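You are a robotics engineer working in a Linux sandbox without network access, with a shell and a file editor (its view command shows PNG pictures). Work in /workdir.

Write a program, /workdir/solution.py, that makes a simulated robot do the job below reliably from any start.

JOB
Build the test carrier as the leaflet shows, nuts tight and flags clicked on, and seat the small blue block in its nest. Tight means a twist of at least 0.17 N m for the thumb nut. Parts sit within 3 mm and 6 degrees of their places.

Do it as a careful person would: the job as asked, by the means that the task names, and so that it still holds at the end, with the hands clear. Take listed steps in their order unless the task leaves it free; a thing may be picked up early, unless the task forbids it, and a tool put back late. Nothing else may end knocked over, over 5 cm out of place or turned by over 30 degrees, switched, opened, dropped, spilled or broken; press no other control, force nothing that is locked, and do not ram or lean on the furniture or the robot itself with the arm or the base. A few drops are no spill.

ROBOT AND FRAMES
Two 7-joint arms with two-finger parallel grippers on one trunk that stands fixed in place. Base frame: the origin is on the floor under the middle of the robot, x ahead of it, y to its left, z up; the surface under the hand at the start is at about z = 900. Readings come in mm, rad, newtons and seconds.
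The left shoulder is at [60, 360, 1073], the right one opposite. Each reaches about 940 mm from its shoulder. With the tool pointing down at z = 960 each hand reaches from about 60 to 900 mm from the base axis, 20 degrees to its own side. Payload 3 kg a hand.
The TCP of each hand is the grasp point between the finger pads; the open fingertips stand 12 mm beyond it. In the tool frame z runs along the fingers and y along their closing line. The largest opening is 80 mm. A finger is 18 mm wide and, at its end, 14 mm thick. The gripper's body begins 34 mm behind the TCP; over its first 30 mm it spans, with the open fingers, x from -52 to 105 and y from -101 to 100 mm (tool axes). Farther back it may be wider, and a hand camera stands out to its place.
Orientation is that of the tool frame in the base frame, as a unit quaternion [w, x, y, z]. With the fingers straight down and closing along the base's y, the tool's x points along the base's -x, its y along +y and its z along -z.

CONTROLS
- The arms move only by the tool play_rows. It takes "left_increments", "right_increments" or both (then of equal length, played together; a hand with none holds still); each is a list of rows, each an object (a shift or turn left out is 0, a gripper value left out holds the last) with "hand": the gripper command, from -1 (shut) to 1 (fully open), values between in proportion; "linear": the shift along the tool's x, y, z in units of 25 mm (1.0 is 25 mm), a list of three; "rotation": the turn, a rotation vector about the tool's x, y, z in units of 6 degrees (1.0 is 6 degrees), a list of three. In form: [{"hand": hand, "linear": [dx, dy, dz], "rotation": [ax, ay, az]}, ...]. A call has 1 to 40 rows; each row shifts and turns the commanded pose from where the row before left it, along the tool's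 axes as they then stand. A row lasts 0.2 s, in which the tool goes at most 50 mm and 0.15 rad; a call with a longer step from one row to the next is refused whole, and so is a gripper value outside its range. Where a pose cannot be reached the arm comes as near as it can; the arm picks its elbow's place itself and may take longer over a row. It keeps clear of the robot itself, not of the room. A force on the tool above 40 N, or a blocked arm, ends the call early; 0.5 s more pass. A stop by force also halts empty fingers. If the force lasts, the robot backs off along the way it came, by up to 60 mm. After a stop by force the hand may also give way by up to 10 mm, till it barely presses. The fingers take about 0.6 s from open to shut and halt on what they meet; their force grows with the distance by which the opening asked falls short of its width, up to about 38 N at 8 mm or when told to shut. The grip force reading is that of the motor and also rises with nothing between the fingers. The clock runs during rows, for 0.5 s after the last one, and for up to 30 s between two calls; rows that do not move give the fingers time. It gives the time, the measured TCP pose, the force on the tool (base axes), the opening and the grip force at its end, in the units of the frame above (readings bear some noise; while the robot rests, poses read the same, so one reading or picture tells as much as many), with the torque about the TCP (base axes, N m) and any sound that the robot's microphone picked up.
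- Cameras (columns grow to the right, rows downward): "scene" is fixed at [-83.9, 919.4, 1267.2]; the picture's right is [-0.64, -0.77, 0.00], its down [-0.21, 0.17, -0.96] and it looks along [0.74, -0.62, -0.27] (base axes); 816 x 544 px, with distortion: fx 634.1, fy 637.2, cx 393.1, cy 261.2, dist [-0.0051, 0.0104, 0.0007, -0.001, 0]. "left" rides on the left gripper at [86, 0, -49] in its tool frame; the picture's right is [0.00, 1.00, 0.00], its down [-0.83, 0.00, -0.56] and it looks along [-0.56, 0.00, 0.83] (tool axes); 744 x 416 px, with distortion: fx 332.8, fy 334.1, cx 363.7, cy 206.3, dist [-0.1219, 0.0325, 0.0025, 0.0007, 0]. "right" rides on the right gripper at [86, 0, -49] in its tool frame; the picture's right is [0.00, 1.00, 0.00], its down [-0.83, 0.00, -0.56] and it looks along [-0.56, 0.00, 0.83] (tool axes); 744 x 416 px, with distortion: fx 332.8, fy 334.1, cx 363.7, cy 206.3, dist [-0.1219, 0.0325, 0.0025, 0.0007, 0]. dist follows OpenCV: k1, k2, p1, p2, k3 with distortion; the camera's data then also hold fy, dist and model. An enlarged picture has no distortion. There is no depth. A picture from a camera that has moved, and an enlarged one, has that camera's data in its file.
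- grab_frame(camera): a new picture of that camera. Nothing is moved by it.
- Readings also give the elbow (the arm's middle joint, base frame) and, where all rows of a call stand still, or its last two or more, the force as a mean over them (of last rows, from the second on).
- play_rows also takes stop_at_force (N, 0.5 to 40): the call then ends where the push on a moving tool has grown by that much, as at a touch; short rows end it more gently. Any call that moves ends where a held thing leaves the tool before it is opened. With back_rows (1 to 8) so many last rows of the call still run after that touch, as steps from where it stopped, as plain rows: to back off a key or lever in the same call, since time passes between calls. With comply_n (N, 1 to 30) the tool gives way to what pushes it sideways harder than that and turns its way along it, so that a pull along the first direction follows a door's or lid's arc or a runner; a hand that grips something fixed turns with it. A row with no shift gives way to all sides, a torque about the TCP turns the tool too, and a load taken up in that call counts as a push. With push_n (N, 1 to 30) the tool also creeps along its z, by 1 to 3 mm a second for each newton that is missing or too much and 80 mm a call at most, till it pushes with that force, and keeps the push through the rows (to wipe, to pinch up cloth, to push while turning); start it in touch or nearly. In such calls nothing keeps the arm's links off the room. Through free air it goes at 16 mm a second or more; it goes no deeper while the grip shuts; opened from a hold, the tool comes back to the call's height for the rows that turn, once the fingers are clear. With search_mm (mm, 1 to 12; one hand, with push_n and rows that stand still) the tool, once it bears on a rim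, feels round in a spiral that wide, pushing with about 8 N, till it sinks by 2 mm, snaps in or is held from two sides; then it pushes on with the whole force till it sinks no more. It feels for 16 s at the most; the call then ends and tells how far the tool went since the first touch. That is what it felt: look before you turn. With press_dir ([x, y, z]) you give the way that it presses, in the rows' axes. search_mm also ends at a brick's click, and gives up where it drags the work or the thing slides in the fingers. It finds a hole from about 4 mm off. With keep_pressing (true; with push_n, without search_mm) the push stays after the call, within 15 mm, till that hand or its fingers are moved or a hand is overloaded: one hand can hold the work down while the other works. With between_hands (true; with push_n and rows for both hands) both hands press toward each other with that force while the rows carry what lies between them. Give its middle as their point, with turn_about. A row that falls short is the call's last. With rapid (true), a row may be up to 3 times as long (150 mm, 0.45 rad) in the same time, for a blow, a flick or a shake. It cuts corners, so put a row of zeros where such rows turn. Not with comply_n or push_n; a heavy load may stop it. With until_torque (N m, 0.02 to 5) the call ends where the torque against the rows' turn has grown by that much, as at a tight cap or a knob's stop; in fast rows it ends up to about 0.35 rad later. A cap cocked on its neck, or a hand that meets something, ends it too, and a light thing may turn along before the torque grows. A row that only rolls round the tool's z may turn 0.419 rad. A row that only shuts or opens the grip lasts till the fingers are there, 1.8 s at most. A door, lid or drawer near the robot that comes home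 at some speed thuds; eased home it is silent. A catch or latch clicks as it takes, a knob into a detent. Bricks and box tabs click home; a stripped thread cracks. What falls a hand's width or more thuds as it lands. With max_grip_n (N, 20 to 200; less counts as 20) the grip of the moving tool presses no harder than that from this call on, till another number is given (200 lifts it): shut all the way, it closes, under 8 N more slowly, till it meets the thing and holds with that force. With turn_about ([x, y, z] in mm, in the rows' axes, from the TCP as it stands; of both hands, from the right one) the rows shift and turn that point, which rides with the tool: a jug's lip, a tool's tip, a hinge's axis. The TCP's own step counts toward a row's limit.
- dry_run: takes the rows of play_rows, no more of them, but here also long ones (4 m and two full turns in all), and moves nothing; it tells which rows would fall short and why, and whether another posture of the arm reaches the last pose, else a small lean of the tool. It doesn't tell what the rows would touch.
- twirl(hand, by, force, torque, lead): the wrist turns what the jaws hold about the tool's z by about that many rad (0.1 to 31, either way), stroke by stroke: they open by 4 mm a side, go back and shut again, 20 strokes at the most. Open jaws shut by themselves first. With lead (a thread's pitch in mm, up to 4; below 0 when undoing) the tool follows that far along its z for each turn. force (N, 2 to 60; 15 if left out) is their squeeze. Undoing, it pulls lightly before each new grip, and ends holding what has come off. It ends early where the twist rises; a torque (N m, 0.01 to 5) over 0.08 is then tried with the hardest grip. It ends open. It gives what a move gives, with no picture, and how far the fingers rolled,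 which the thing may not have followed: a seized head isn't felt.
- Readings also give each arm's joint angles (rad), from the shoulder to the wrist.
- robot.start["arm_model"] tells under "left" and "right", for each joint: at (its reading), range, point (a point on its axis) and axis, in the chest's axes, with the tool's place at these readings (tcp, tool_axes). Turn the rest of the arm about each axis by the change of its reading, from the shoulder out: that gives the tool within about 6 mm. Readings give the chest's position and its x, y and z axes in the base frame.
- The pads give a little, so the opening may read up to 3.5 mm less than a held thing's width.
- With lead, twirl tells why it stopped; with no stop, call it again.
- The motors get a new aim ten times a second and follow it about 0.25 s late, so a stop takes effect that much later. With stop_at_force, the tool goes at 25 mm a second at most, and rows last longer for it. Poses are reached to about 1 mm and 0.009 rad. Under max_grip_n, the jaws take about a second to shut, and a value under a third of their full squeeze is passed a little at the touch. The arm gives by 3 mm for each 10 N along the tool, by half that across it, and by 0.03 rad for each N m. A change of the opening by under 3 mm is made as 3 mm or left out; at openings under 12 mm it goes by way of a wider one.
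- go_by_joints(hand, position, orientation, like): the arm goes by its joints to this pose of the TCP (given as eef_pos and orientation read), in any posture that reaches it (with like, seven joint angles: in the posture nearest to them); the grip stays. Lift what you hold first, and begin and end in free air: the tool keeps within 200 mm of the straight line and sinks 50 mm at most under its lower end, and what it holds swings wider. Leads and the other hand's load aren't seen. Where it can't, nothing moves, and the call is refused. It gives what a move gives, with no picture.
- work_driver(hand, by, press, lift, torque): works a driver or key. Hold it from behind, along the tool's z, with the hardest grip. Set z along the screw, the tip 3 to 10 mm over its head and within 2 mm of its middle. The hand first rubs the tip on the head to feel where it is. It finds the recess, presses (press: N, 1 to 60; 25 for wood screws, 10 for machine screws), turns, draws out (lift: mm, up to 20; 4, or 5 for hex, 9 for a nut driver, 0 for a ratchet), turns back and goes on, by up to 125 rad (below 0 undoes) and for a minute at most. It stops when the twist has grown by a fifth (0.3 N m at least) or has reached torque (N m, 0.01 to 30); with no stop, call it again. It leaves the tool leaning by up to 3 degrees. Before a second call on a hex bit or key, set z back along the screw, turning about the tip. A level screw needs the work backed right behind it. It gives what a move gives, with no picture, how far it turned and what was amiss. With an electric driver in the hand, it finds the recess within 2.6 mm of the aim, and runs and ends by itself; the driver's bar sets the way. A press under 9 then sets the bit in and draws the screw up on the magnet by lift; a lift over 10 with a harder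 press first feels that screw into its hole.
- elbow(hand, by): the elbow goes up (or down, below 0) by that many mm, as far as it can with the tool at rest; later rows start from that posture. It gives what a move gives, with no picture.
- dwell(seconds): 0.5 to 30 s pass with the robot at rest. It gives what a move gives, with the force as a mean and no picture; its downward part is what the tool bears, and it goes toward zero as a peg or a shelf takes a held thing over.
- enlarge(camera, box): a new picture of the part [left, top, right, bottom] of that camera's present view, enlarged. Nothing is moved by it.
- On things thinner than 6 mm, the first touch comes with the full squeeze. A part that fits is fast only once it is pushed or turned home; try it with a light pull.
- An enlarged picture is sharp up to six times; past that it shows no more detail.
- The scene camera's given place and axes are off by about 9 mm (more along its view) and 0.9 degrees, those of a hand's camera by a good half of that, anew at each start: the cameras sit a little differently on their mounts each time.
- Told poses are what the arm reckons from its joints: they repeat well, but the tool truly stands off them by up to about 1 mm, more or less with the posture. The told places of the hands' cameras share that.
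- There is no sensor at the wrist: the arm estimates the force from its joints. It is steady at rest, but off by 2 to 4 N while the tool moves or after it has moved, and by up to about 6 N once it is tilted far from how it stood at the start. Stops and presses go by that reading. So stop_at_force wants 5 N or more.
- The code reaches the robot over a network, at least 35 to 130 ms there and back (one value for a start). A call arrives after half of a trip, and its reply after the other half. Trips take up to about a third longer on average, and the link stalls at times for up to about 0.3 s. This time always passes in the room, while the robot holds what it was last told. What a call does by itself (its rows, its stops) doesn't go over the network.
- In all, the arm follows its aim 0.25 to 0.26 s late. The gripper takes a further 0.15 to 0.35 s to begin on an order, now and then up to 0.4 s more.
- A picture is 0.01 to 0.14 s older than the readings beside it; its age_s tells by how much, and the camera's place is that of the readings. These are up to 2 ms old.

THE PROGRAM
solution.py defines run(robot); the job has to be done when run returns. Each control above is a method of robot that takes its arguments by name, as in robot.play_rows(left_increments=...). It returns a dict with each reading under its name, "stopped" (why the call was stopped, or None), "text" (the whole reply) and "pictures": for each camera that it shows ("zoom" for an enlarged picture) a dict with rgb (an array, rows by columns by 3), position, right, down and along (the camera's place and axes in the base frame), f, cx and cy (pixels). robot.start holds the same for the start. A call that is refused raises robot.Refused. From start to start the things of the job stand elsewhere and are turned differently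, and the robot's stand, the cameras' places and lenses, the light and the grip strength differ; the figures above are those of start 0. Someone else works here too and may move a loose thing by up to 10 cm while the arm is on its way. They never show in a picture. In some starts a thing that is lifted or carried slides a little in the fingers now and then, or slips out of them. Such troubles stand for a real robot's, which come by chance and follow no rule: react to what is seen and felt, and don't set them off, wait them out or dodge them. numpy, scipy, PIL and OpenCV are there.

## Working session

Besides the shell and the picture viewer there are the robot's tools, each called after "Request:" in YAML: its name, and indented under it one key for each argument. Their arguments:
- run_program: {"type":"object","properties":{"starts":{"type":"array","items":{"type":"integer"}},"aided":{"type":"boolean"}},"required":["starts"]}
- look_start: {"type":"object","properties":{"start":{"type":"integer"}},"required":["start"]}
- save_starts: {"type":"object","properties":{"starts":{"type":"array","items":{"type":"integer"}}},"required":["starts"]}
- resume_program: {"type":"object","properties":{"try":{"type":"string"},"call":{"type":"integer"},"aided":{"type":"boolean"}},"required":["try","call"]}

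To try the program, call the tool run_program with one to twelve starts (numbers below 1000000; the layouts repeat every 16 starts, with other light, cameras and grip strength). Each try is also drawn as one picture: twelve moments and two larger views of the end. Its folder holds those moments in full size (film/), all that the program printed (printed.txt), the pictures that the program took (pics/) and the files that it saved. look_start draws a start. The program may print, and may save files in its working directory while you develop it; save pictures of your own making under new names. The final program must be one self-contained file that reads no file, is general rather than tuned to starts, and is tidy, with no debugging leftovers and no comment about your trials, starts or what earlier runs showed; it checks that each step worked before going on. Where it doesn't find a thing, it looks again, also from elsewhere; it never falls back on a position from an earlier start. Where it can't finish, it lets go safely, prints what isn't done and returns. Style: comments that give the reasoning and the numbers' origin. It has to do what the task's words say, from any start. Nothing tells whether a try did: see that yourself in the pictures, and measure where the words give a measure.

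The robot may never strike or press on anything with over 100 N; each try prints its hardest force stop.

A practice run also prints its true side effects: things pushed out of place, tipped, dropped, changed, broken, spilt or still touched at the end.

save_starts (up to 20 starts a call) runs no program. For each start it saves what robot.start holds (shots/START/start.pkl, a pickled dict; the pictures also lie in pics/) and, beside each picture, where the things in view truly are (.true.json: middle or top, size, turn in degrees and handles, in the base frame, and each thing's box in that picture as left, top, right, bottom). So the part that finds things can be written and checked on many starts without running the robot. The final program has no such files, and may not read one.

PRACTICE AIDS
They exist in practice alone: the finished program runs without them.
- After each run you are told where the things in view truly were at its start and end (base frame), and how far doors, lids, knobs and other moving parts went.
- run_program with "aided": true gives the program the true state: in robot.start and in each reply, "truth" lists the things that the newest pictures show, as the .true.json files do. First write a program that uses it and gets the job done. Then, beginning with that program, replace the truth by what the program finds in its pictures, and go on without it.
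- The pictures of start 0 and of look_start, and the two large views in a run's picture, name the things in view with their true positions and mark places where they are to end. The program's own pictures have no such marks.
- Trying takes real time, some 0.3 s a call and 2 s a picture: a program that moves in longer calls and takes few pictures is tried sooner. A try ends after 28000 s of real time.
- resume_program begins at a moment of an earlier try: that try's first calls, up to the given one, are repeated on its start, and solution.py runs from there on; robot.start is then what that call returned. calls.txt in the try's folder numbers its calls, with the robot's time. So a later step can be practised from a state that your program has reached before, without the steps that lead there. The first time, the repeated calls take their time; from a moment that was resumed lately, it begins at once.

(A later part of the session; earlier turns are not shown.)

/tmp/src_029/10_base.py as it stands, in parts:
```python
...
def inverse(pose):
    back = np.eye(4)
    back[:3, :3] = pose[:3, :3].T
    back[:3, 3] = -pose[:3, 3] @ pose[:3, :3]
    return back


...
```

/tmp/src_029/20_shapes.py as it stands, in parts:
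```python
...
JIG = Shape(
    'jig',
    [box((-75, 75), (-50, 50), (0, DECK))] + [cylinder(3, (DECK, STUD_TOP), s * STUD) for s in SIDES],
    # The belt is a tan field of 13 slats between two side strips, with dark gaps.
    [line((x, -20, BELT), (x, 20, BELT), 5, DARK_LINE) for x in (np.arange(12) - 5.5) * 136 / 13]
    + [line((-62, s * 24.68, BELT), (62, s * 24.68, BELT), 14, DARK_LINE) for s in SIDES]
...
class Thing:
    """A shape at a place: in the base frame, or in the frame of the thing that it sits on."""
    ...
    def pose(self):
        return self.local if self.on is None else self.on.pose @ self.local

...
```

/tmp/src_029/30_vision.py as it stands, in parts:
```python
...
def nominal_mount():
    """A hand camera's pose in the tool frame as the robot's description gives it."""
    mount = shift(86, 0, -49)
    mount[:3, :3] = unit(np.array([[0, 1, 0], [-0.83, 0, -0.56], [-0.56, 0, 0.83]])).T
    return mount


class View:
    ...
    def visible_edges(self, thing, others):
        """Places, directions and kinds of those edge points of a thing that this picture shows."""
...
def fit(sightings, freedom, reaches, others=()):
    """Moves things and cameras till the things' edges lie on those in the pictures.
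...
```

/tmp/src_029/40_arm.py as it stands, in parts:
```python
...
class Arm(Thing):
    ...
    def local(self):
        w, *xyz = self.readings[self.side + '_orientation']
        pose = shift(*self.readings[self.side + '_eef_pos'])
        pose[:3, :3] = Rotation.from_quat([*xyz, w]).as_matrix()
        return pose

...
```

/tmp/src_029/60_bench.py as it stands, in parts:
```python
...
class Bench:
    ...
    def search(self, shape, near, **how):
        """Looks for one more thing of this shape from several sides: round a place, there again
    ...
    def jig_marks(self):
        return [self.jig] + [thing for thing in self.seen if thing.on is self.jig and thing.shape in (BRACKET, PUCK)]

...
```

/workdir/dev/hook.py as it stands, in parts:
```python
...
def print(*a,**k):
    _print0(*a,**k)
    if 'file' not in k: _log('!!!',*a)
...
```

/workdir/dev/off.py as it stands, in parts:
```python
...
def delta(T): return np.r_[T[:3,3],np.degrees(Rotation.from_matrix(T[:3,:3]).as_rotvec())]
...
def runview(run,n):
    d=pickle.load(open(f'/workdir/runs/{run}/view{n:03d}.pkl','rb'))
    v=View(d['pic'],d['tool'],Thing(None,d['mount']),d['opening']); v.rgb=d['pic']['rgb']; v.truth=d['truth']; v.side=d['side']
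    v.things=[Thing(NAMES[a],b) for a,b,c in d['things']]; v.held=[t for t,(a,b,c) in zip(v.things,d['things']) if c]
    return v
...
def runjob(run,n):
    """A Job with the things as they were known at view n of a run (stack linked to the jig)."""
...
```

Request:
run_program:
  starts: [1023,1017,1021,1018]
  aided: true

```text
start 1023: the program ran to its end; ended at 310 s after 138 calls; force stops 0; side effects: none; picture: runs/030_start1023/film.png
truly, at the start (base frame, mm): belt jig middle [623.0, 32.0, 935.0], turned -100.0 degrees; belt bracket middle [561.0, 160.0, 915.0], turned -14.0 degrees; carrier puck middle [706.0, -183.0, 912.0], turned -153.0 degrees; spacer middle [867.0, -71.0, 908.0], turned -64.0 degrees; washer middle [527.0, 31.0, 914.0], turned -106.0 degrees; spacer middle [547.0, -78.0, 908.0], turned -4.0 degrees; washer middle [513.0, -21.0, 914.0], turned -106.0 degrees; small block middle [769.0, -61.0, 922.0], turned 68.0 degrees; thumb nut middle [501.0, -179.0, 913.0], turned -165.0 degrees; sensor flag middle [732.0, 87.0, 913.0], turned 70.0 degrees; thumb nut middle [572.0, -144.0, 913.0], turned 106.0 degrees; sensor flag middle [605.0, -309.0, 913.0], turned 57.0 degrees; parts rest middle [561.0, 160.0, 906.0], turned -14.0 degrees; carrier leaflet middle [624.0, 427.0, 1033.0], turned -87.0 degrees; parts rest middle [520.0, 5.0, 906.0], turned -16.0 degrees; plastic cup middle [800.0, 170.0, 938.0], turned -90.0 degrees
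truly, at the end (base frame, mm): belt jig middle [623.0, 32.0, 935.0], turned -100.0 degrees; belt bracket middle [561.0, 160.0, 915.0], turned -14.0 degrees; carrier puck middle [706.0, -183.0, 912.0], turned -153.0 degrees; spacer middle [867.0, -71.0, 908.0], turned -64.0 degrees; washer middle [527.0, 31.0, 914.0], turned -106.0 degrees; spacer middle [547.0, -78.0, 908.0], turned -4.0 degrees; washer middle [513.0, -21.0, 914.0], turned -106.0 degrees; small block middle [769.0, -61.0, 922.0], turned 68.0 degrees; thumb nut middle [501.0, -179.0, 913.0], turned -165.0 degrees; sensor flag middle [732.0, 87.0, 913.0], turned 70.0 degrees; thumb nut middle [572.0, -144.0, 913.0], turned 106.0 degrees; sensor flag middle [605.0, -309.0, 913.0], turned 57.0 degrees; parts rest middle [520.0, 5.0, 906.0], turned -16.0 degrees; parts rest middle [561.0, 160.0, 906.0], turned -14.0 degrees; carrier leaflet middle [624.0, 427.0, 1033.0], turned -87.0 degrees; plastic cup middle [810.0, 50.0, 938.0], turned -90.0 degrees
truly, parts that move: sugar syrup pump slides from 0 (shut) to 13 (open) mm: -0 at the start, -0 to -0 on the way, -0 at the end; main switch turns from 0 (shut) to 90 (open) degrees: 0 at the start, 0 to 0 on the way, 0 at the end

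start 1017: the program ran to its end; ended at 119 s after 62 calls; force stops 0; side effects: none; picture: runs/030_start1017/film.png
truly, at the start (base frame, mm): belt jig middle [475.0, 48.0, 935.0], turned 87.0 degrees; belt bracket middle [526.0, 176.0, 915.0], turned -9.0 degrees; carrier puck middle [450.0, -112.0, 912.0], turned 1.0 degrees; spacer middle [617.0, -235.0, 908.0], turned -54.0 degrees; washer middle [368.0, 125.0, 914.0], turned -84.0 degrees; spacer middle [529.0, -222.0, 908.0], turned 70.0 degrees; washer middle [373.0, 71.0, 914.0], turned -84.0 degrees; small block middle [744.0, -105.0, 922.0], turned -88.0 degrees; thumb nut middle [526.0, -307.0, 913.0], turned -75.0 degrees; sensor flag middle [595.0, -28.0, 913.0], turned 24.0 degrees; thumb nut middle [394.0, -193.0, 913.0], turned -99.0 degrees; sensor flag middle [581.0, -178.0, 913.0], turned 133.0 degrees; plastic cup middle [650.0, 170.0, 938.0], turned -90.0 degrees; spirit measure middle [660.0, 280.0, 944.0], turned -90.0 degrees; sugar syrup pump middle [872.0, 150.0, 1115.0], slid to -0.0 (shut 0.0, open 13.0); parts rest middle [526.0, 176.0, 906.0], turned -9.0 degrees
truly, at the end (base frame, mm): belt jig middle [475.0, 48.0, 935.0], turned 87.0 degrees; belt bracket middle [526.0, 176.0, 915.0], turned -9.0 degrees; carrier puck middle [450.0, -112.0, 912.0], turned 1.0 degrees; spacer middle [617.0, -235.0, 908.0], turned -54.0 degrees; washer middle [368.0, 125.0, 914.0], turned -84.0 degrees; spacer middle [529.0, -222.0, 908.0], turned 70.0 degrees; washer middle [373.0, 71.0, 914.0], turned -84.0 degrees; small block middle [744.0, -105.0, 922.0], turned -88.0 degrees; thumb nut middle [526.0, -307.0, 913.0], turned -75.0 degrees; sensor flag middle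 [595.0, -28.0, 913.0], turned 24.0 degrees; thumb nut middle [394.0, -193.0, 913.0], turned -99.0 degrees; sensor flag middle [581.0, -178.0, 913.0], turned 133.0 degrees; carrier leaflet middle [477.0, 461.0, 1033.0], turned -84.0 degrees; plastic cup middle [660.0, 50.0, 938.0], turned -90.0 degrees; plastic cup middle [650.0, 170.0, 938.0], turned -90.0 degrees; parts rest middle [526.0, 176.0, 906.0], turned -9.0 degrees
truly, parts that move: sugar syrup pump slides from 0 (shut) to 13 (open) mm: -0 at the start, -0 to -0 on the way, -0 at the end

start 1021: the program ran to its end; ended at 120 s after 62 calls; force stops 0; side effects: none; picture: runs/030_start1021/film.png
truly, at the start (base frame, mm): belt jig middle [551.0, 84.0, 935.0], turned 12.0 degrees; belt bracket middle [492.0, 197.0, 915.0], turned -14.0 degrees; carrier puck middle [506.0, -190.0, 912.0], turned 101.0 degrees; spacer middle [505.0, -37.0, 908.0], turned -165.0 degrees; washer middle [423.0, 75.0, 914.0], turned -103.0 degrees; spacer middle [709.0, -13.0, 908.0], turned 4.0 degrees; washer middle [412.0, 23.0, 914.0], turned -103.0 degrees; small block middle [802.0, 50.0, 922.0], turned 18.0 degrees; thumb nut middle [775.0, -248.0, 913.0], turned -105.0 degrees; sensor flag middle [763.0, -57.0, 913.0], turned -167.0 degrees; thumb nut middle [631.0, -129.0, 913.0], turned 0.0 degrees; sensor flag middle [408.0, -151.0, 913.0], turned -37.0 degrees; plastic cup middle [700.0, 220.0, 938.0], turned -90.0 degrees; spirit measure middle [710.0, 330.0, 944.0], turned -90.0 degrees; parts rest middle [492.0, 197.0, 906.0], turned -14.0 degrees; plastic cup middle [710.0, 100.0, 938.0], turned -90.0 degrees
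truly, at the end (base frame, mm): belt jig middle [551.0, 84.0, 935.0], turned 12.0 degrees; belt bracket middle [492.0, 197.0, 915.0], turned -14.0 degrees; carrier puck middle [506.0, -190.0, 912.0], turned 101.0 degrees; spacer middle [505.0, -37.0, 908.0], turned -165.0 degrees; washer middle [423.0, 75.0, 914.0], turned -103.0 degrees; spacer middle [709.0, -13.0, 908.0], turned 4.0 degrees; washer middle [412.0, 23.0, 914.0], turned -103.0 degrees; small block middle [802.0, 50.0, 922.0], turned 18.0 degrees; thumb nut middle [775.0, -248.0, 913.0], turned -105.0 degrees; sensor flag middle [763.0, -57.0, 913.0], turned -167.0 degrees; thumb nut middle [631.0, -129.0, 913.0], turned 0.0 degrees; sensor flag middle [408.0, -151.0, 913.0], turned -37.0 degrees; carrier leaflet middle [539.0, 502.0, 1033.0], turned -87.0 degrees; plastic cup middle [710.0, 100.0, 938.0], turned -90.0 degrees; plastic cup middle [700.0, 220.0, 938.0], turned -90.0 degrees; parts rest middle [492.0, 197.0, 906.0], turned -14.0 degrees
truly, parts that move: sugar syrup pump slides from 0 (shut) to 13 (open) mm: -0 at the start, -0 to -0 on the way, -0 at the end

start 1018: the program ran to its end; ended at 127 s after 60 calls; force stops 0; side effects: none; picture: runs/030_start1018/film.png
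truly, at the start (base frame, mm): belt jig middle [672.0, 73.0, 935.0], turned 86.0 degrees; belt bracket middle [560.0, 248.0, 915.0], turned -27.0 degrees; carrier puck middle [574.0, -92.0, 912.0], turned 78.0 degrees; spacer middle [730.0, 183.0, 908.0], turned 86.0 degrees; washer middle [562.0, 168.0, 914.0], turned -93.0 degrees; spacer middle [845.0, 72.0, 908.0], turned 154.0 degrees; washer middle [559.0, 114.0, 914.0], turned -93.0 degrees; small block middle [769.0, 38.0, 922.0], turned -11.0 degrees; thumb nut middle [642.0, -204.0, 913.0], turned 8.0 degrees; sensor flag middle [720.0, -37.0, 913.0], turned -110.0 degrees; thumb nut middle [672.0, -48.0, 913.0], turned -14.0 degrees; sensor flag middle [552.0, 56.0, 913.0], turned -61.0 degrees; parts rest middle [560.0, 248.0, 906.0], turned -27.0 degrees; parts rest middle [560.0, 141.0, 906.0], turned -3.0 degrees; carrier leaflet middle [629.0, 528.0, 1033.0], turned -90.0 degrees; plastic cup middle [800.0, 270.0, 938.0], turned -90.0 degrees
truly, at the end (base frame, mm): belt jig middle [672.0, 73.0, 935.0], turned 86.0 degrees; belt bracket middle [560.0, 248.0, 915.0], turned -27.0 degrees; carrier puck middle [574.0, -92.0, 912.0], turned 78.0 degrees; spacer middle [730.0, 183.0, 908.0], turned 86.0 degrees; washer middle [562.0, 168.0, 914.0], turned -93.0 degrees; spacer middle [845.0, 72.0, 908.0], turned 154.0 degrees; washer middle [559.0, 114.0, 914.0], turned -93.0 degrees; small block middle [769.0, 38.0, 922.0], turned -11.0 degrees; thumb nut middle [642.0, -204.0, 913.0], turned 8.0 degrees; sensor flag middle [720.0, -37.0, 913.0], turned -110.0 degrees; thumb nut middle [672.0, -48.0, 913.0], turned -14.0 degrees; sensor flag middle [552.0, 56.0, 913.0], turned -61.0 degrees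; carrier leaflet middle [629.0, 528.0, 1033.0], turned -90.0 degrees
truly, parts that move: sugar syrup pump slides from 0 (shut) to 13 (open) mm: -0 at the start, -0 to -0 on the way, -0 at the end
```

```bash
cd /workdir; grep -v "play_\| look " runs/030_start1023/log.txt | cut -c1-200 | sed -n 1,70p; grep -h SET runs/030_*/log.txt
```

```text
> survey [0 real, 0 cpu]
> calibrate [18 real, 3 cpu]
    cal 1.00 [625.7  32.5 901.   80.4] ('left', array([ 0.72, -1.54, -3.21, -0.68,  0.26,  0.09])) ('right', array([0., 0., 0., 0., 0., 0.]))
> calibrate [34 real, 3 cpu]
    cal 0.89 [626.6  32.4 901.6  80.4] ('right', array([-2.62, -0.59, -3.07, -0.23,  0.52, -0.27])) ('left', array([ 0.71, -1.8 , -3.07, -0.84,  0.25,  0.06]))
> calibrate [47 real, 7 cpu]
     fit v8 0.99 jig [622.7  32.3 900.3  80.4  -0.   -0. ] ERR [-0.3  0.3  0.8] yaw 0.4 truetilt 0;
    cal 0.99 [622.7  32.3 900.3  80.4] ('right', array([-0.97, -1.28, -3.02, -0.58, -0.21,  0.06])) ('left', array([ 0.71, -1.8 , -3.07, -0.84,  0.25,  0.06]))
> calibrate [56 real, 7 cpu]
     fit v9 1.00 jig [623.1  31.5 900.3  80.6  -0.   -0. ] ERR [ 0.1 -0.5  0.8] yaw 0.6 truetilt 0;
    cal 1.00 [623.1  31.5 900.3  80.6] ('left', array([ 0.54, -0.93, -3.47, -0.32,  0.33,  0.08])) ('right', array([-0.97, -1.28, -3.02, -0.58, -0.21,  0.06]))
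> search [67 real, 13 cpu]
    recheck v10 jig 0.6; leaflet 3.0; bracket 2.1; bracket rest 0.0;
    recheck v13 jig 0.1; leaflet 2.3; bracket 0.5; bracket rest 0.0;
    recheck v16 leaflet 1.0; bracket 0.4; bracket rest 0.0;
    recheck v19 jig 0.8; leaflet 1.8; cup 0.2; bracket 0.5; bracket rest 0.0;
    recheck v22 jig 1.6;
    recheck v25
> search [178 real, 30 cpu]
    recheck v28 jig 4.0; leaflet MISSING; bracket MISSING; bracket rest 0.0; flag MISSING;
    recheck v31 jig 1.2; leaflet 2.2; bracket MISSING; bracket rest 0.0; flag MISSING;
    recheck v34 leaflet MISSING; bracket MISSING; bracket rest 0.0;
    recheck v37 jig 4.2; bracket MISSING; bracket rest 4.8;
    recheck v40 jig 1.4; leaflet 0.6; cup 0.7; bracket 1.6; bracket rest 4.1; flag MISSING;
    recheck v43 jig 0.2; bracket 0.6; bracket rest 7.0;
    thing jig [622.5  31.5 900.3  80.5]
    thing leaflet [622.8 426.7 900.  -86.7]
    thing bottles [622.8 426.7 900.   -0.1]
    thing cup [809.1  49.2 900.   -0. ]
    thing cup [799.8 170.  900.    0. ]
    thing bracket [560.8 159.1 913.  166.5]
    thing bracket rest [556.3 158.8 900.  166.3]
    thing puck [ 706.6 -185.1  900.    27. ]
    thing block [769.4 -59.6 900.   67.6]
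    thing thumb nut [ 573.2 -142.4  900.     0. ]
    thing thumb nut [ 499.1 -178.7  900.    -0. ]
    thing flag [731.9  86.3 900.   -0. ]
    thing flag [ 602.8 -308.6  900.    -0. ]
    thing washer rail [520.2   4.7 900.   74.3]
    thing washer [527.5  30.7 913.   74.3]
    thing washer [512.9 -21.3 913.   74.3]
    thing spacer [548.  -77.2 900.   -0. ]
    thing spacer [868.3 -69.8 900.   -0. ]
SET left 1020.0 [46, 47, 48]
SET left 1110.0 [49, 50, 51]
SET left 1240.0 [52, 53, 54]
SET right 1020.0 [55, 56, 57]
SET right 1110.0 [58, 59, 60]
SET right 1240.0 [61, 62, 63]
SET left 1020.0 [10, 11, 12]
SET left 1110.0 [13, 14, 15]
SET left 1240.0 [16, 17, 18]
SET right 1020.0 [19, 20, 21]
SET right 1110.0 [22, 23, 24]
SET right 1240.0 [25, 26, 27]
SET left 1020.0 [10, 11, 12]
SET left 1110.0 [13, 14, 15]
SET left 1240.0 [16, 17, 18]
SET right 1020.0 [19, 20, 21]
SET right 1110.0 [22, 23, 24]
SET right 1240.0 [25, 26]
SET left 1020.0 [10, 11, 12]
SET left 1110.0 [13, 14, 15]
SET left 1240.0 [16, 17, 18]
SET right 1020.0 [19, 20, 21]
SET right 1110.0 [22, 23, 24]
SET right 1240.0 [25, 26, 27]
SET left 1020.0 [46, 47, 48]
SET left 1110.0 [49, 50, 51]
SET left 1240.0 [52, 53, 54]
SET right 1020.0 [55, 56, 57]
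SET right 1110.0 [58, 59, 60]
SET right 1240.0 [61, 62, 63]
```

```bash
cd /workdir; export OMP_NUM_THREADS=1 OPENBLAS_NUM_THREADS=1; cat > /tmp/b2.py <<'E'
exec(open('/workdir/dev/off.py').read())
import re
for run in sorted(glob.glob('/workdir/runs/030_*')):
    run=run.split('/')[-1]; log=open(f'/workdir/runs/{run}/log.txt').read()
    sets={(a,int(float(h))):eval(l) for a,h,l in re.findall(r'SET (\w+) ([\d.]+) (\[.*\])',log)}
    print('=====',run)
    for side,far,close in (('left',[0,1,2,3],[9]),('right',[4,5,6,7],[8])):
        ns=far+close+sum((l for (a,h),l in sets.items() if a==side),[])
        V={n:runview(run,n) for n in ns}
        cam=Thing(None,V[ns[-1]].camera.local.copy()); c0=cam.local.copy()
        for v in V.values(): v.camera=cam
        jig0,=[t for t in V[ns[-1]].things if t.shape is JIG]; j0=jig0.local.copy()
        tr=np.array([t['centre'] for t in V[close[0]].truth if t['name']=='belt jig'][0])
        def cal(ns_):
            cam.local=c0.copy(); jig=Thing(JIG,j0.copy())
            m=fit([(V[n],t) for n in ns_ for t in (jig,V[n].fingers)],{cam:(3,3,3,.6,.6,.6),jig:(5,5,.5,0,0,3)},(4,2.5,1.5,1))
            return m
        def spread():
            out=[]
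            for n in ns:
                jig=Thing(JIG,j0.copy()); m=fit([(V[n],jig)],{jig:(3,3,.6,0,0,2)},(4,3,2,1))
                out.append(jig.pose[:3,3]-(tr[0],tr[1],900))
            out=np.array(out); return out
        g=lambda h: sets[side,h]
        for name,sel in (('now',None),('3@1020',g(1020)),('3@1110',g(1110)),('3@1240',g(1240)),('c+3@1110',close+g(1110)),('c+3@1240',close+g(1240)),('far+c+3@1110',far+close+g(1110)),('all',ns)):
            if sel: m=cal(sel)
            else: cam.local=c0.copy(); m=0
            o=spread(); r=o-o.mean(0)
            print(side,'%-13s'%name,'%.2f'%m,delta(inverse(nominal_mount())@cam.local),'mean',o.mean(0).round(1),'rms xy %.2f max %.1f'%(np.sqrt((r[:,:2]**2).sum(1).mean()),np.linalg.norm(r[:,:2],axis=1).max()))
E
python3 /tmp/b2.py
```

```text
===== 030_start1017
left now           0.00 [ 0.36  2.92 -0.43 -0.38  0.13  0.19] mean [0.2 0.  0.2] rms xy 0.47 max 1.0
left 3@1020        1.00 [ 0.68  2.9  -0.44 -0.38 -0.    0.25] mean [-0.  -0.2  0.2] rms xy 0.73 max 1.4
left 3@1110        1.00 [ 0.13  2.86 -0.45 -0.41  0.24  0.12] mean [0.4 0.1 0.2] rms xy 0.43 max 0.9
left 3@1240        0.99 [ 0.15  2.88 -0.46 -0.4   0.23  0.13] mean [0.4 0.1 0.2] rms xy 0.42 max 0.8
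left c+3@1110      1.00 [ 0.04  2.93 -0.44 -0.37  0.26  0.1 ] mean [0.4 0.1 0.2] rms xy 0.41 max 0.8
left c+3@1240      0.99 [ 0.03  2.91 -0.48 -0.37  0.26  0.09] mean [0.4 0.1 0.2] rms xy 0.40 max 0.8
left far+c+3@1110  1.00 [ 0.13  2.87 -0.46 -0.39  0.23  0.11] mean [0.4 0.1 0.2] rms xy 0.41 max 0.8
left all           1.00 [ 0.12  2.9  -0.46 -0.38  0.22  0.12] mean [0.3 0.1 0.2] rms xy 0.40 max 0.7
right now           0.00 [ 5.61  0.23  1.04 -0.47 -0.89  0.35] mean [0.1 0.2 0.1] rms xy 1.62 max 2.8
right 3@1020        1.00 [ 4.98  0.51  0.84 -0.29 -0.59  0.23] mean [-0.7  0.4  0.2] rms xy 0.51 max 1.2
right 3@1110        1.00 [ 5.11  0.61  0.86 -0.25 -0.64  0.24] mean [-0.7  0.3  0.1] rms xy 0.44 max 1.1
right 3@1240        1.00 [ 4.83  0.63  0.78 -0.22 -0.57  0.14] mean [-0.9  0.2  0.2] rms xy 0.36 max 0.8
right c+3@1110      1.00 [ 4.97  0.58  0.81 -0.25 -0.63  0.18] mean [-0.8  0.2  0.2] rms xy 0.40 max 1.0
right c+3@1240      0.99 [ 4.82  0.59  0.73 -0.22 -0.58  0.13] mean [-0.9  0.2  0.2] rms xy 0.37 max 0.7
right far+c+3@1110  0.99 [ 4.92  0.59  0.77 -0.23 -0.6   0.2 ] mean [-0.8  0.3  0.2] rms xy 0.37 max 0.9
right all           1.00 [ 4.96  0.66  0.81 -0.21 -0.6   0.2 ] mean [-0.8  0.3  0.2] rms xy 0.36 max 0.9
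===== 030_start1018
left now           0.00 [-4.87 -1.21  7.37 -0.38  0.28  0.36] mean [ 0.2 -0.1  0.8] rms xy 0.79 max 1.7
left 3@1020        1.00 [-4.75 -1.37  7.41 -0.49  0.25  0.41] mean [ 0.4 -0.3  0.8] rms xy 0.49 max 1.1
left 3@1110        1.00 [-4.82 -1.48  7.47 -0.56  0.26  0.37] mean [ 0.5 -0.4  0.8] rms xy 0.42 max 0.8
left 3@1240        1.00 [-4.85 -1.5   7.49 -0.56  0.28  0.36] mean [ 0.5 -0.3  0.8] rms xy 0.42 max 0.9
left c+3@1110      1.00 [-4.78 -1.44  7.45 -0.54  0.25  0.38] mean [ 0.5 -0.3  0.8] rms xy 0.42 max 0.9
left c+3@1240      1.00 [-4.9  -1.45  7.46 -0.54  0.29  0.35] mean [ 0.5 -0.3  0.8] rms xy 0.42 max 1.0
left far+c+3@1110  0.99 [-4.78 -1.44  7.42 -0.53  0.25  0.37] mean [ 0.4 -0.3  0.9] rms xy 0.41 max 0.9
left all           1.00 [-4.81 -1.45  7.43 -0.53  0.27  0.37] mean [ 0.5 -0.3  0.8] rms xy 0.41 max 0.9
right now           0.00 [ -0.82  -7.27 -11.29  -0.12  -0.28   0.01] mean [ 1.1 -0.2  0.5] rms xy 1.08 max 2.1
right 3@1020        1.00 [ -0.8   -7.02 -11.44   0.03  -0.28  -0.01] mean [ 0.7 -0.4  0.4] rms xy 0.93 max 1.6
right 3@1110        1.00 [ -1.23  -7.11 -11.28  -0.03  -0.11  -0.08] mean [0.6 0.1 0.5] rms xy 0.49 max 1.1
right 3@1240        0.99 [ -1.36  -7.14 -11.31  -0.05  -0.04  -0.06] mean [0.6 0.3 0.5] rms xy 0.53 max 1.1
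right c+3@1110      1.00 [ -1.33  -7.02 -11.36   0.02  -0.09  -0.11] mean [0.4 0.  0.4] rms xy 0.48 max 0.9
right c+3@1240      1.00 [ -1.34  -7.03 -11.39   0.01  -0.07  -0.08] mean [0.5 0.1 0.5] rms xy 0.46 max 0.9
right far+c+3@1110  1.00 [ -1.41  -7.04 -11.39   0.01  -0.08  -0.17] mean [0.4 0.1 0.5] rms xy 0.48 max 0.9
right all           1.00 [ -1.37  -7.08 -11.39  -0.01  -0.09  -0.15] mean [0.5 0.1 0.5] rms xy 0.46 max 0.9
===== 030_start1021
left now           0.00 [-0.34 -1.42 -7.03 -0.09  0.51 -0.15] mean [-0.3  0.3  0.6] rms xy 0.58 max 1.3
left 3@1020        1.00 [-0.69 -1.62 -6.93 -0.17  0.71 -0.13] mean [0.1 0.6 0.6] rms xy 0.60 max 1.1
left 3@1110        1.00 [-0.44 -1.7  -6.89 -0.21  0.59 -0.1 ] mean [0.  0.3 0.6] rms xy 0.45 max 0.9
left 3@1240        1.00 [-0.37 -1.7  -6.89 -0.21  0.57 -0.08] mean [0.  0.3 0.6] rms xy 0.44 max 1.0
left c+3@1110      1.00 [-0.38 -1.61 -6.89 -0.18  0.58 -0.09] mean [-0.   0.3  0.6] rms xy 0.42 max 0.9
left c+3@1240      1.00 [-0.35 -1.64 -6.93 -0.19  0.56 -0.09] mean [-0.   0.3  0.6] rms xy 0.42 max 1.0
left far+c+3@1110  1.00 [-0.25 -1.52 -6.97 -0.12  0.55 -0.02] mean [-0.2  0.4  0.6] rms xy 0.41 max 0.8
left all           1.00 [-0.19 -1.59 -6.96 -0.15  0.54 -0.  ] mean [-0.2  0.4  0.6] rms xy 0.37 max 0.8
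right now           0.00 [-1.34 -6.86 -6.88 -0.76  0.29 -0.05] mean [-0.4 -0.1  0.6] rms xy 1.07 max 2.1
right 3@1020        1.00 [-1.2  -6.9  -6.75 -0.81  0.24 -0.04] mean [-0.4 -0.2  0.5] rms xy 1.29 max 2.5
right 3@1110        1.00 [-1.39 -6.84 -6.82 -0.78  0.33 -0.07] mean [-0.4 -0.1  0.6] rms xy 0.98 max 2.1
right 3@1240        1.00 [-1.76 -6.68 -6.88 -0.73  0.42 -0.25] mean [-0.7 -0.1  0.6] rms xy 0.62 max 1.3
right c+3@1110      0.99 [-1.51 -6.86 -6.86 -0.78  0.34 -0.11] mean [-0.5 -0.1  0.6] rms xy 0.91 max 1.8
right c+3@1240      0.99 [-1.75 -6.7  -6.99 -0.7   0.42 -0.21] mean [-0.7 -0.   0.6] rms xy 0.61 max 1.3
right far+c+3@1110  0.99 [-1.97 -6.87 -6.93 -0.78  0.49 -0.24] mean [-0.7  0.   0.7] rms xy 0.53 max 1.1
right all           0.99 [-1.92 -6.74 -6.88 -0.74  0.47 -0.25] mean [-0.7 -0.   0.6] rms xy 0.53 max 1.1
===== 030_start1023
left now           0.00 [ 0.54 -0.93 -3.47 -0.32  0.33  0.08] mean [ 0.4 -0.2  0.5] rms xy 0.89 max 1.7
left 3@1020        1.00 [ 1.21 -0.7  -3.64 -0.17  0.06  0.2 ] mean [-0.2 -0.3  0.5] rms xy 0.71 max 1.5
left 3@1110        1.00 [ 1.02 -0.8  -3.54 -0.24  0.13  0.16] mean [-0.  -0.3  0.5] rms xy 0.47 max 1.1
left 3@1240        1.00 [ 0.64 -0.82 -3.51 -0.26  0.27  0.05] mean [ 0.2 -0.2  0.5] rms xy 0.64 max 1.4
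left c+3@1110      1.00 [ 1.1  -0.79 -3.56 -0.23  0.12  0.19] mean [-0.1 -0.3  0.5] rms xy 0.50 max 1.2
left c+3@1240      1.00 [ 0.77 -0.78 -3.48 -0.26  0.24  0.11] mean [ 0.2 -0.2  0.5] rms xy 0.59 max 1.4
left far+c+3@1110  1.00 [ 1.09 -0.79 -3.59 -0.23  0.11  0.18] mean [-0.1 -0.3  0.5] rms xy 0.50 max 1.2
left all           1.00 [ 0.98 -0.79 -3.61 -0.22  0.15  0.15] mean [-0.  -0.3  0.5] rms xy 0.48 max 1.2
right now           0.00 [-0.97 -1.28 -3.02 -0.58 -0.21  0.06] mean [-0.9 -1.1  0.2] rms xy 2.64 max 4.4
right 3@1020        1.00 [-1.04 -2.2  -2.35 -1.18 -0.15  0.04] mean [ 0.7 -0.6  0.3] rms xy 0.62 max 1.3
right 3@1110        1.00 [-0.91 -2.41 -2.25 -1.32 -0.23  0.04] mean [ 1.  -0.7  0.3] rms xy 0.64 max 1.2
right 3@1240        0.99 [-0.66 -2.32 -2.16 -1.25 -0.31  0.11] mean [ 1.  -0.8  0.2] rms xy 0.76 max 1.8
right c+3@1110      1.00 [-0.96 -2.37 -2.27 -1.29 -0.22  0.03] mean [ 0.9 -0.7  0.3] rms xy 0.59 max 1.2
right c+3@1240      0.99 [-0.73 -2.24 -2.23 -1.22 -0.29  0.09] mean [ 0.9 -0.8  0.2] rms xy 0.73 max 1.8
right far+c+3@1110  1.00 [-1.21 -2.25 -2.32 -1.24 -0.14 -0.07] mean [ 0.7 -0.6  0.3] rms xy 0.54 max 1.4
right all           0.99 [-1.05 -2.22 -2.34 -1.21 -0.19 -0.04] mean [ 0.7 -0.7  0.3] rms xy 0.59 max 1.6
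```

```bash
cd /workdir; export OMP_NUM_THREADS=1 OPENBLAS_NUM_THREADS=1; cat > /tmp/b3.py <<'E'
exec(open('/workdir/dev/off.py').read())
import re
for run in sorted(glob.glob('/workdir/runs/030_*')):
    run=run.split('/')[-1]; log=open(f'/workdir/runs/{run}/log.txt').read()
    sets={(a,int(float(h))):eval(l) for a,h,l in re.findall(r'SET (\w+) ([\d.]+) (\[.*\])',log)}
    print('=====',run)
    for side,far,close in (('left',[0,1,2,3],[9]),('right',[4,5,6,7],[8])):
        ns=far+close+sum((l for (a,h),l in sets.items() if a==side),[])
        V={n:runview(run,n) for n in ns}
        cam=Thing(None,V[close[0]].camera.local.copy()); c0=cam.local.copy()
        for v in V.values(): v.camera=cam
        j0=[t for t in V[8 if 8 in V else 9].things if t.shape is JIG][0].local.copy()
        j1=[t for t in V[ns[-1]].things if t.shape is JIG][0].local.copy()
        tr=np.array([t['centre'] for t in V[close[0]].truth if t['name']=='belt jig'][0])
        def cal(stages):
            cam.local=c0.copy(); jig=Thing(JIG,j0.copy())
            for ns_ in stages:
                m=fit([(V[n],t) for n in ns_ for t in (jig,V[n].fingers)],{cam:(3,3,3,.6,.6,.6),jig:(5,5,.5,0,0,3)},(4,2.5,1.5,1))
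            return m
        def spread():
            out=[]
            for n in ns:
                jig=Thing(JIG,j1.copy()); m=fit([(V[n],jig)],{jig:(3,3,.6,0,0,2)},(4,3,2,1))
                out.append(jig.pose[:3,3]-(tr[0],tr[1],900))
            out=np.array(out); return out
        g=lambda h: sets[side,h]
        a,b=g(1020),g(1110)
        for name,sel in (('far+3@1020',[far+a]),('far+3@1110',[far+b]),('inc 1020',[far+a[:k] for k in (1,2,3)]),('inc 1110',[far+b[:k] for k in (1,2,3)]),('1020,far+',[a,far+a]),('1110,far+',[b,far+b])):
            m=cal(sel)
            o=spread(); r=o-o.mean(0)
            print(side,'%-13s'%name,'%.2f'%m,delta(inverse(nominal_mount())@cam.local),'mean',o.mean(0).round(1),'rms xy %.2f max %.1f'%(np.sqrt((r[:,:2]**2).sum(1).mean()),np.linalg.norm(r[:,:2],axis=1).max()))
E
python3 /tmp/b3.py
```

```text
===== 030_start1017
left far+3@1020    1.00 [ 0.19  2.89 -0.46 -0.38  0.19  0.15] mean [0.3 0.  0.2] rms xy 0.42 max 0.8
left far+3@1110    1.00 [ 0.2   2.85 -0.47 -0.4   0.21  0.13] mean [0.4 0.1 0.2] rms xy 0.41 max 0.8
left inc 1020      1.00 [ 0.19  2.9  -0.46 -0.38  0.19  0.15] mean [0.3 0.  0.2] rms xy 0.42 max 0.8
left inc 1110      1.00 [ 0.21  2.85 -0.47 -0.4   0.21  0.13] mean [0.4 0.1 0.2] rms xy 0.41 max 0.8
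left 1020,far+     1.00 [ 0.19  2.89 -0.46 -0.38  0.19  0.15] mean [0.3 0.  0.2] rms xy 0.42 max 0.8
left 1110,far+     1.00 [ 0.21  2.85 -0.47 -0.4   0.21  0.13] mean [0.4 0.1 0.2] rms xy 0.42 max 0.8
right far+3@1020    0.99 [ 5.06  0.69  0.79 -0.19 -0.63  0.23] mean [-0.8  0.2  0.1] rms xy 0.37 max 0.8
right far+3@1110    1.00 [ 5.    0.61  0.79 -0.22 -0.61  0.23] mean [-0.8  0.3  0.2] rms xy 0.39 max 0.9
right inc 1020      0.99 [ 5.05  0.69  0.79 -0.19 -0.63  0.23] mean [-0.8  0.2  0.1] rms xy 0.37 max 0.8
right inc 1110      1.00 [ 4.98  0.6   0.79 -0.23 -0.6   0.23] mean [-0.8  0.3  0.2] rms xy 0.39 max 1.0
right 1020,far+     0.99 [ 5.05  0.69  0.79 -0.19 -0.63  0.23] mean [-0.8  0.2  0.1] rms xy 0.37 max 0.8
right 1110,far+     1.00 [ 4.98  0.61  0.79 -0.23 -0.6   0.23] mean [-0.8  0.3  0.2] rms xy 0.39 max 1.0
===== 030_start1018
left far+3@1020    0.99 [-4.75 -1.43  7.39 -0.51  0.25  0.38] mean [ 0.4 -0.3  0.9] rms xy 0.44 max 1.0
left far+3@1110    0.99 [-4.79 -1.45  7.42 -0.53  0.25  0.36] mean [ 0.5 -0.3  0.9] rms xy 0.41 max 0.9
left inc 1020      0.99 [-4.74 -1.43  7.4  -0.51  0.24  0.38] mean [ 0.4 -0.3  0.9] rms xy 0.43 max 0.9
left inc 1110      0.99 [-4.78 -1.47  7.42 -0.54  0.25  0.36] mean [ 0.5 -0.3  0.9] rms xy 0.41 max 0.8
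left 1020,far+     0.99 [-4.74 -1.43  7.39 -0.52  0.24  0.38] mean [ 0.4 -0.3  0.9] rms xy 0.43 max 0.9
left 1110,far+     0.99 [-4.78 -1.48  7.42 -0.55  0.25  0.36] mean [ 0.5 -0.4  0.9] rms xy 0.41 max 0.8
right far+3@1020    1.00 [ -1.3   -7.12 -11.44  -0.02  -0.12  -0.14] mean [0.5 0.  0.5] rms xy 0.48 max 0.9
right far+3@1110    1.00 [ -1.43  -7.07 -11.36  -0.01  -0.07  -0.17] mean [0.4 0.1 0.5] rms xy 0.45 max 0.8
right inc 1020      1.00 [ -1.31  -7.12 -11.43  -0.02  -0.12  -0.14] mean [0.5 0.  0.5] rms xy 0.48 max 0.9
right inc 1110      1.00 [ -1.44  -7.07 -11.35  -0.01  -0.07  -0.17] mean [0.4 0.1 0.5] rms xy 0.44 max 0.8
right 1020,far+     1.00 [ -1.3   -7.12 -11.43  -0.02  -0.12  -0.14] mean [0.5 0.  0.5] rms xy 0.48 max 0.9
right 1110,far+     1.00 [ -1.44  -7.07 -11.35  -0.01  -0.07  -0.17] mean [0.4 0.2 0.5] rms xy 0.44 max 0.8
===== 030_start1021
left far+3@1020    1.00 [-0.17 -1.49 -6.99 -0.1   0.53 -0.  ] mean [-0.3  0.5  0.6] rms xy 0.45 max 0.8
left far+3@1110    1.00 [-0.25 -1.56 -6.99 -0.13  0.55 -0.02] mean [-0.2  0.4  0.6] rms xy 0.40 max 0.8
left inc 1020      1.00 [-0.18 -1.49 -6.98 -0.1   0.54 -0.  ] mean [-0.3  0.5  0.6] rms xy 0.45 max 0.8
left inc 1110      1.00 [-0.25 -1.55 -6.98 -0.13  0.56 -0.02] mean [-0.2  0.4  0.6] rms xy 0.40 max 0.8
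left 1020,far+     1.00 [-0.18 -1.49 -6.99 -0.1   0.54 -0.  ] mean [-0.3  0.5  0.6] rms xy 0.45 max 0.8
left 1110,far+     1.00 [-0.25 -1.56 -6.99 -0.13  0.55 -0.02] mean [-0.2  0.4  0.6] rms xy 0.40 max 0.8
right far+3@1020    0.99 [-2.04 -6.85 -6.82 -0.8   0.51 -0.32] mean [-0.7 -0.   0.6] rms xy 0.54 max 1.3
right far+3@1110    0.99 [-1.92 -6.86 -6.9  -0.78  0.48 -0.24] mean [-0.6  0.   0.6] rms xy 0.54 max 1.2
right inc 1020      0.99 [-2.04 -6.85 -6.82 -0.8   0.51 -0.33] mean [-0.7 -0.   0.6] rms xy 0.54 max 1.3
right inc 1110      0.99 [-1.94 -6.88 -6.9  -0.79  0.49 -0.24] mean [-0.6  0.   0.7] rms xy 0.54 max 1.2
right 1020,far+     0.99 [-2.03 -6.85 -6.82 -0.8   0.51 -0.32] mean [-0.7 -0.   0.6] rms xy 0.54 max 1.3
right 1110,far+     0.99 [-1.94 -6.87 -6.9  -0.79  0.49 -0.24] mean [-0.6  0.   0.7] rms xy 0.54 max 1.2
===== 030_start1023
left far+3@1020    1.00 [ 1.05 -0.76 -3.65 -0.2   0.11  0.14] mean [-0.1 -0.3  0.5] rms xy 0.54 max 1.2
left far+3@1110    1.00 [ 1.08 -0.82 -3.58 -0.24  0.11  0.17] mean [-0.  -0.3  0.5] rms xy 0.48 max 1.1
left inc 1020      1.00 [ 1.05 -0.76 -3.65 -0.2   0.1   0.14] mean [-0.1 -0.3  0.5] rms xy 0.54 max 1.2
left inc 1110      1.00 [ 1.09 -0.83 -3.58 -0.25  0.11  0.17] mean [-0.  -0.3  0.5] rms xy 0.47 max 1.0
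left 1020,far+     1.00 [ 1.05 -0.76 -3.64 -0.2   0.11  0.14] mean [-0.1 -0.3  0.5] rms xy 0.55 max 1.2
left 1110,far+     0.99 [ 1.08 -0.82 -3.58 -0.25  0.11  0.17] mean [-0.  -0.3  0.5] rms xy 0.47 max 1.1
right far+3@1020    0.99 [-1.13 -2.17 -2.39 -1.18 -0.14 -0.04] mean [ 0.6 -0.6  0.3] rms xy 0.64 max 1.6
right far+3@1110    0.66 [-2.02 -0.74 -3.08 -0.33  0.2  -0.26] mean [-0.7 -0.1  0.2] rms xy 3.11 max 5.0
right inc 1020      0.99 [-1.11 -2.15 -2.39 -1.17 -0.15 -0.04] mean [ 0.6 -0.7  0.3] rms xy 0.65 max 1.6
right inc 1110      0.79 [-1.27 -2.27 -2.31 -1.25 -0.11 -0.09] mean [ 0.7 -0.6  0.3] rms xy 0.55 max 1.3
right 1020,far+     0.99 [-1.1  -2.15 -2.39 -1.17 -0.15 -0.04] mean [ 0.6 -0.7  0.3] rms xy 0.66 max 1.7
right 1110,far+     0.99 [-1.22 -2.31 -2.33 -1.26 -0.13 -0.06] mean [ 0.7 -0.6  0.4] rms xy 0.52 max 1.2
```

```bash
cd /workdir; export OMP_NUM_THREADS=1 OPENBLAS_NUM_THREADS=1; cat > /tmp/b4.py <<'E'
exec(open('/workdir/dev/off.py').read())
import re,collections
R=collections.defaultdict(list)
for run in sorted(glob.glob('/workdir/runs/02[3-9]_*')):
    run=run.split('/')[-1]
    try: L=open(f'/workdir/runs/{run}/log.txt').read().split('\n')
    except: continue
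    last=None
    for l in L:
        if l.startswith('> '): last=' '.join(l.split('[')[0].split()[1:])
        m=re.search(r'fit v(\d+) ([\d.]+) jig',l)
        if m and last and not last.startswith('calib'):
            try: job,v=runjob(run,int(m.group(1)))
            except Exception as e: continue
            n=sum(len(v.visible_edges(t,job.things)[0]) for t in job.jig_marks())
            R[last].append((n,float(m.group(2))))
for k,v in R.items():
    v=np.array(v); print('%-20s'%k,len(v),'n',np.sort(v[:,0])[:8].astype(int),'med',np.median(v[:,0]),'match',np.sort(v[:,1])[:4])
E
python3 /tmp/b4.py
```

```text
place bracket        31 n [ 0 18 20 22 32 35 39 40] med 48.0 match [0.   0.98 0.99 0.99]
inspect bracket      30 n [149 159 179 181 182 184 184 185] med 192.5 match [0.97 0.99 0.99 0.99]
place spacer         54 n [110 119 139 141 143 143 145 146] med 170.0 match [0.92 0.92 0.92 0.92]
inspect spacer       52 n [134 143 144 146 147 147 148 154] med 165.0 match [0.88 0.92 0.92 0.93]
place puck           26 n [48 49 49 65 67 67 67 72] med 103.0 match [0.88 0.91 0.91 0.92]
inspect puck         26 n [224 237 237 238 238 238 238 238] med 241.0 match [0.87 0.9  0.93 0.94]
place washer         53 n [ 96 100 117 133 140 141 143 150] med 178.0 match [0.7  0.74 0.77 0.79]
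inspect washer       53 n [105 110 124 129 134 139 141 141] med 177.0 match [0.71 0.76 0.79 0.79]
place thumb nut      52 n [ 74 154 164 168 171 173 174 175] med 185.5 match [0.75 0.79 0.79 0.81]
inspect thumb nut    156 n [ 75 123 124 126 126 127 128 130] med 194.0 match [0.77 0.79 0.79 0.79]
tighten thumb nut    52 n [174 176 178 178 179 183 183 187] med 199.5 match [0.74 0.75 0.76 0.8 ]
place flag           52 n [119 122 123 124 127 146 147 151] med 163.5 match [0.84 0.84 0.84 0.85]
inspect flag         154 n [123 123 125 125 128 128 128 129] med 153.0 match [0.77 0.78 0.8  0.81]
click_on flag        52 n [133 142 143 143 145 145 149 149] med 159.5 match [0.87 0.87 0.87 0.88]
place block          26 n [ 26  53  84  96 108 113 113 113] med 115.0 match [0.88 0.88 0.88 0.89]
inspect block        51 n [ 80  97  98  98 105 105 106 106] med 119.0 match [0.77 0.8  0.83 0.84]
```

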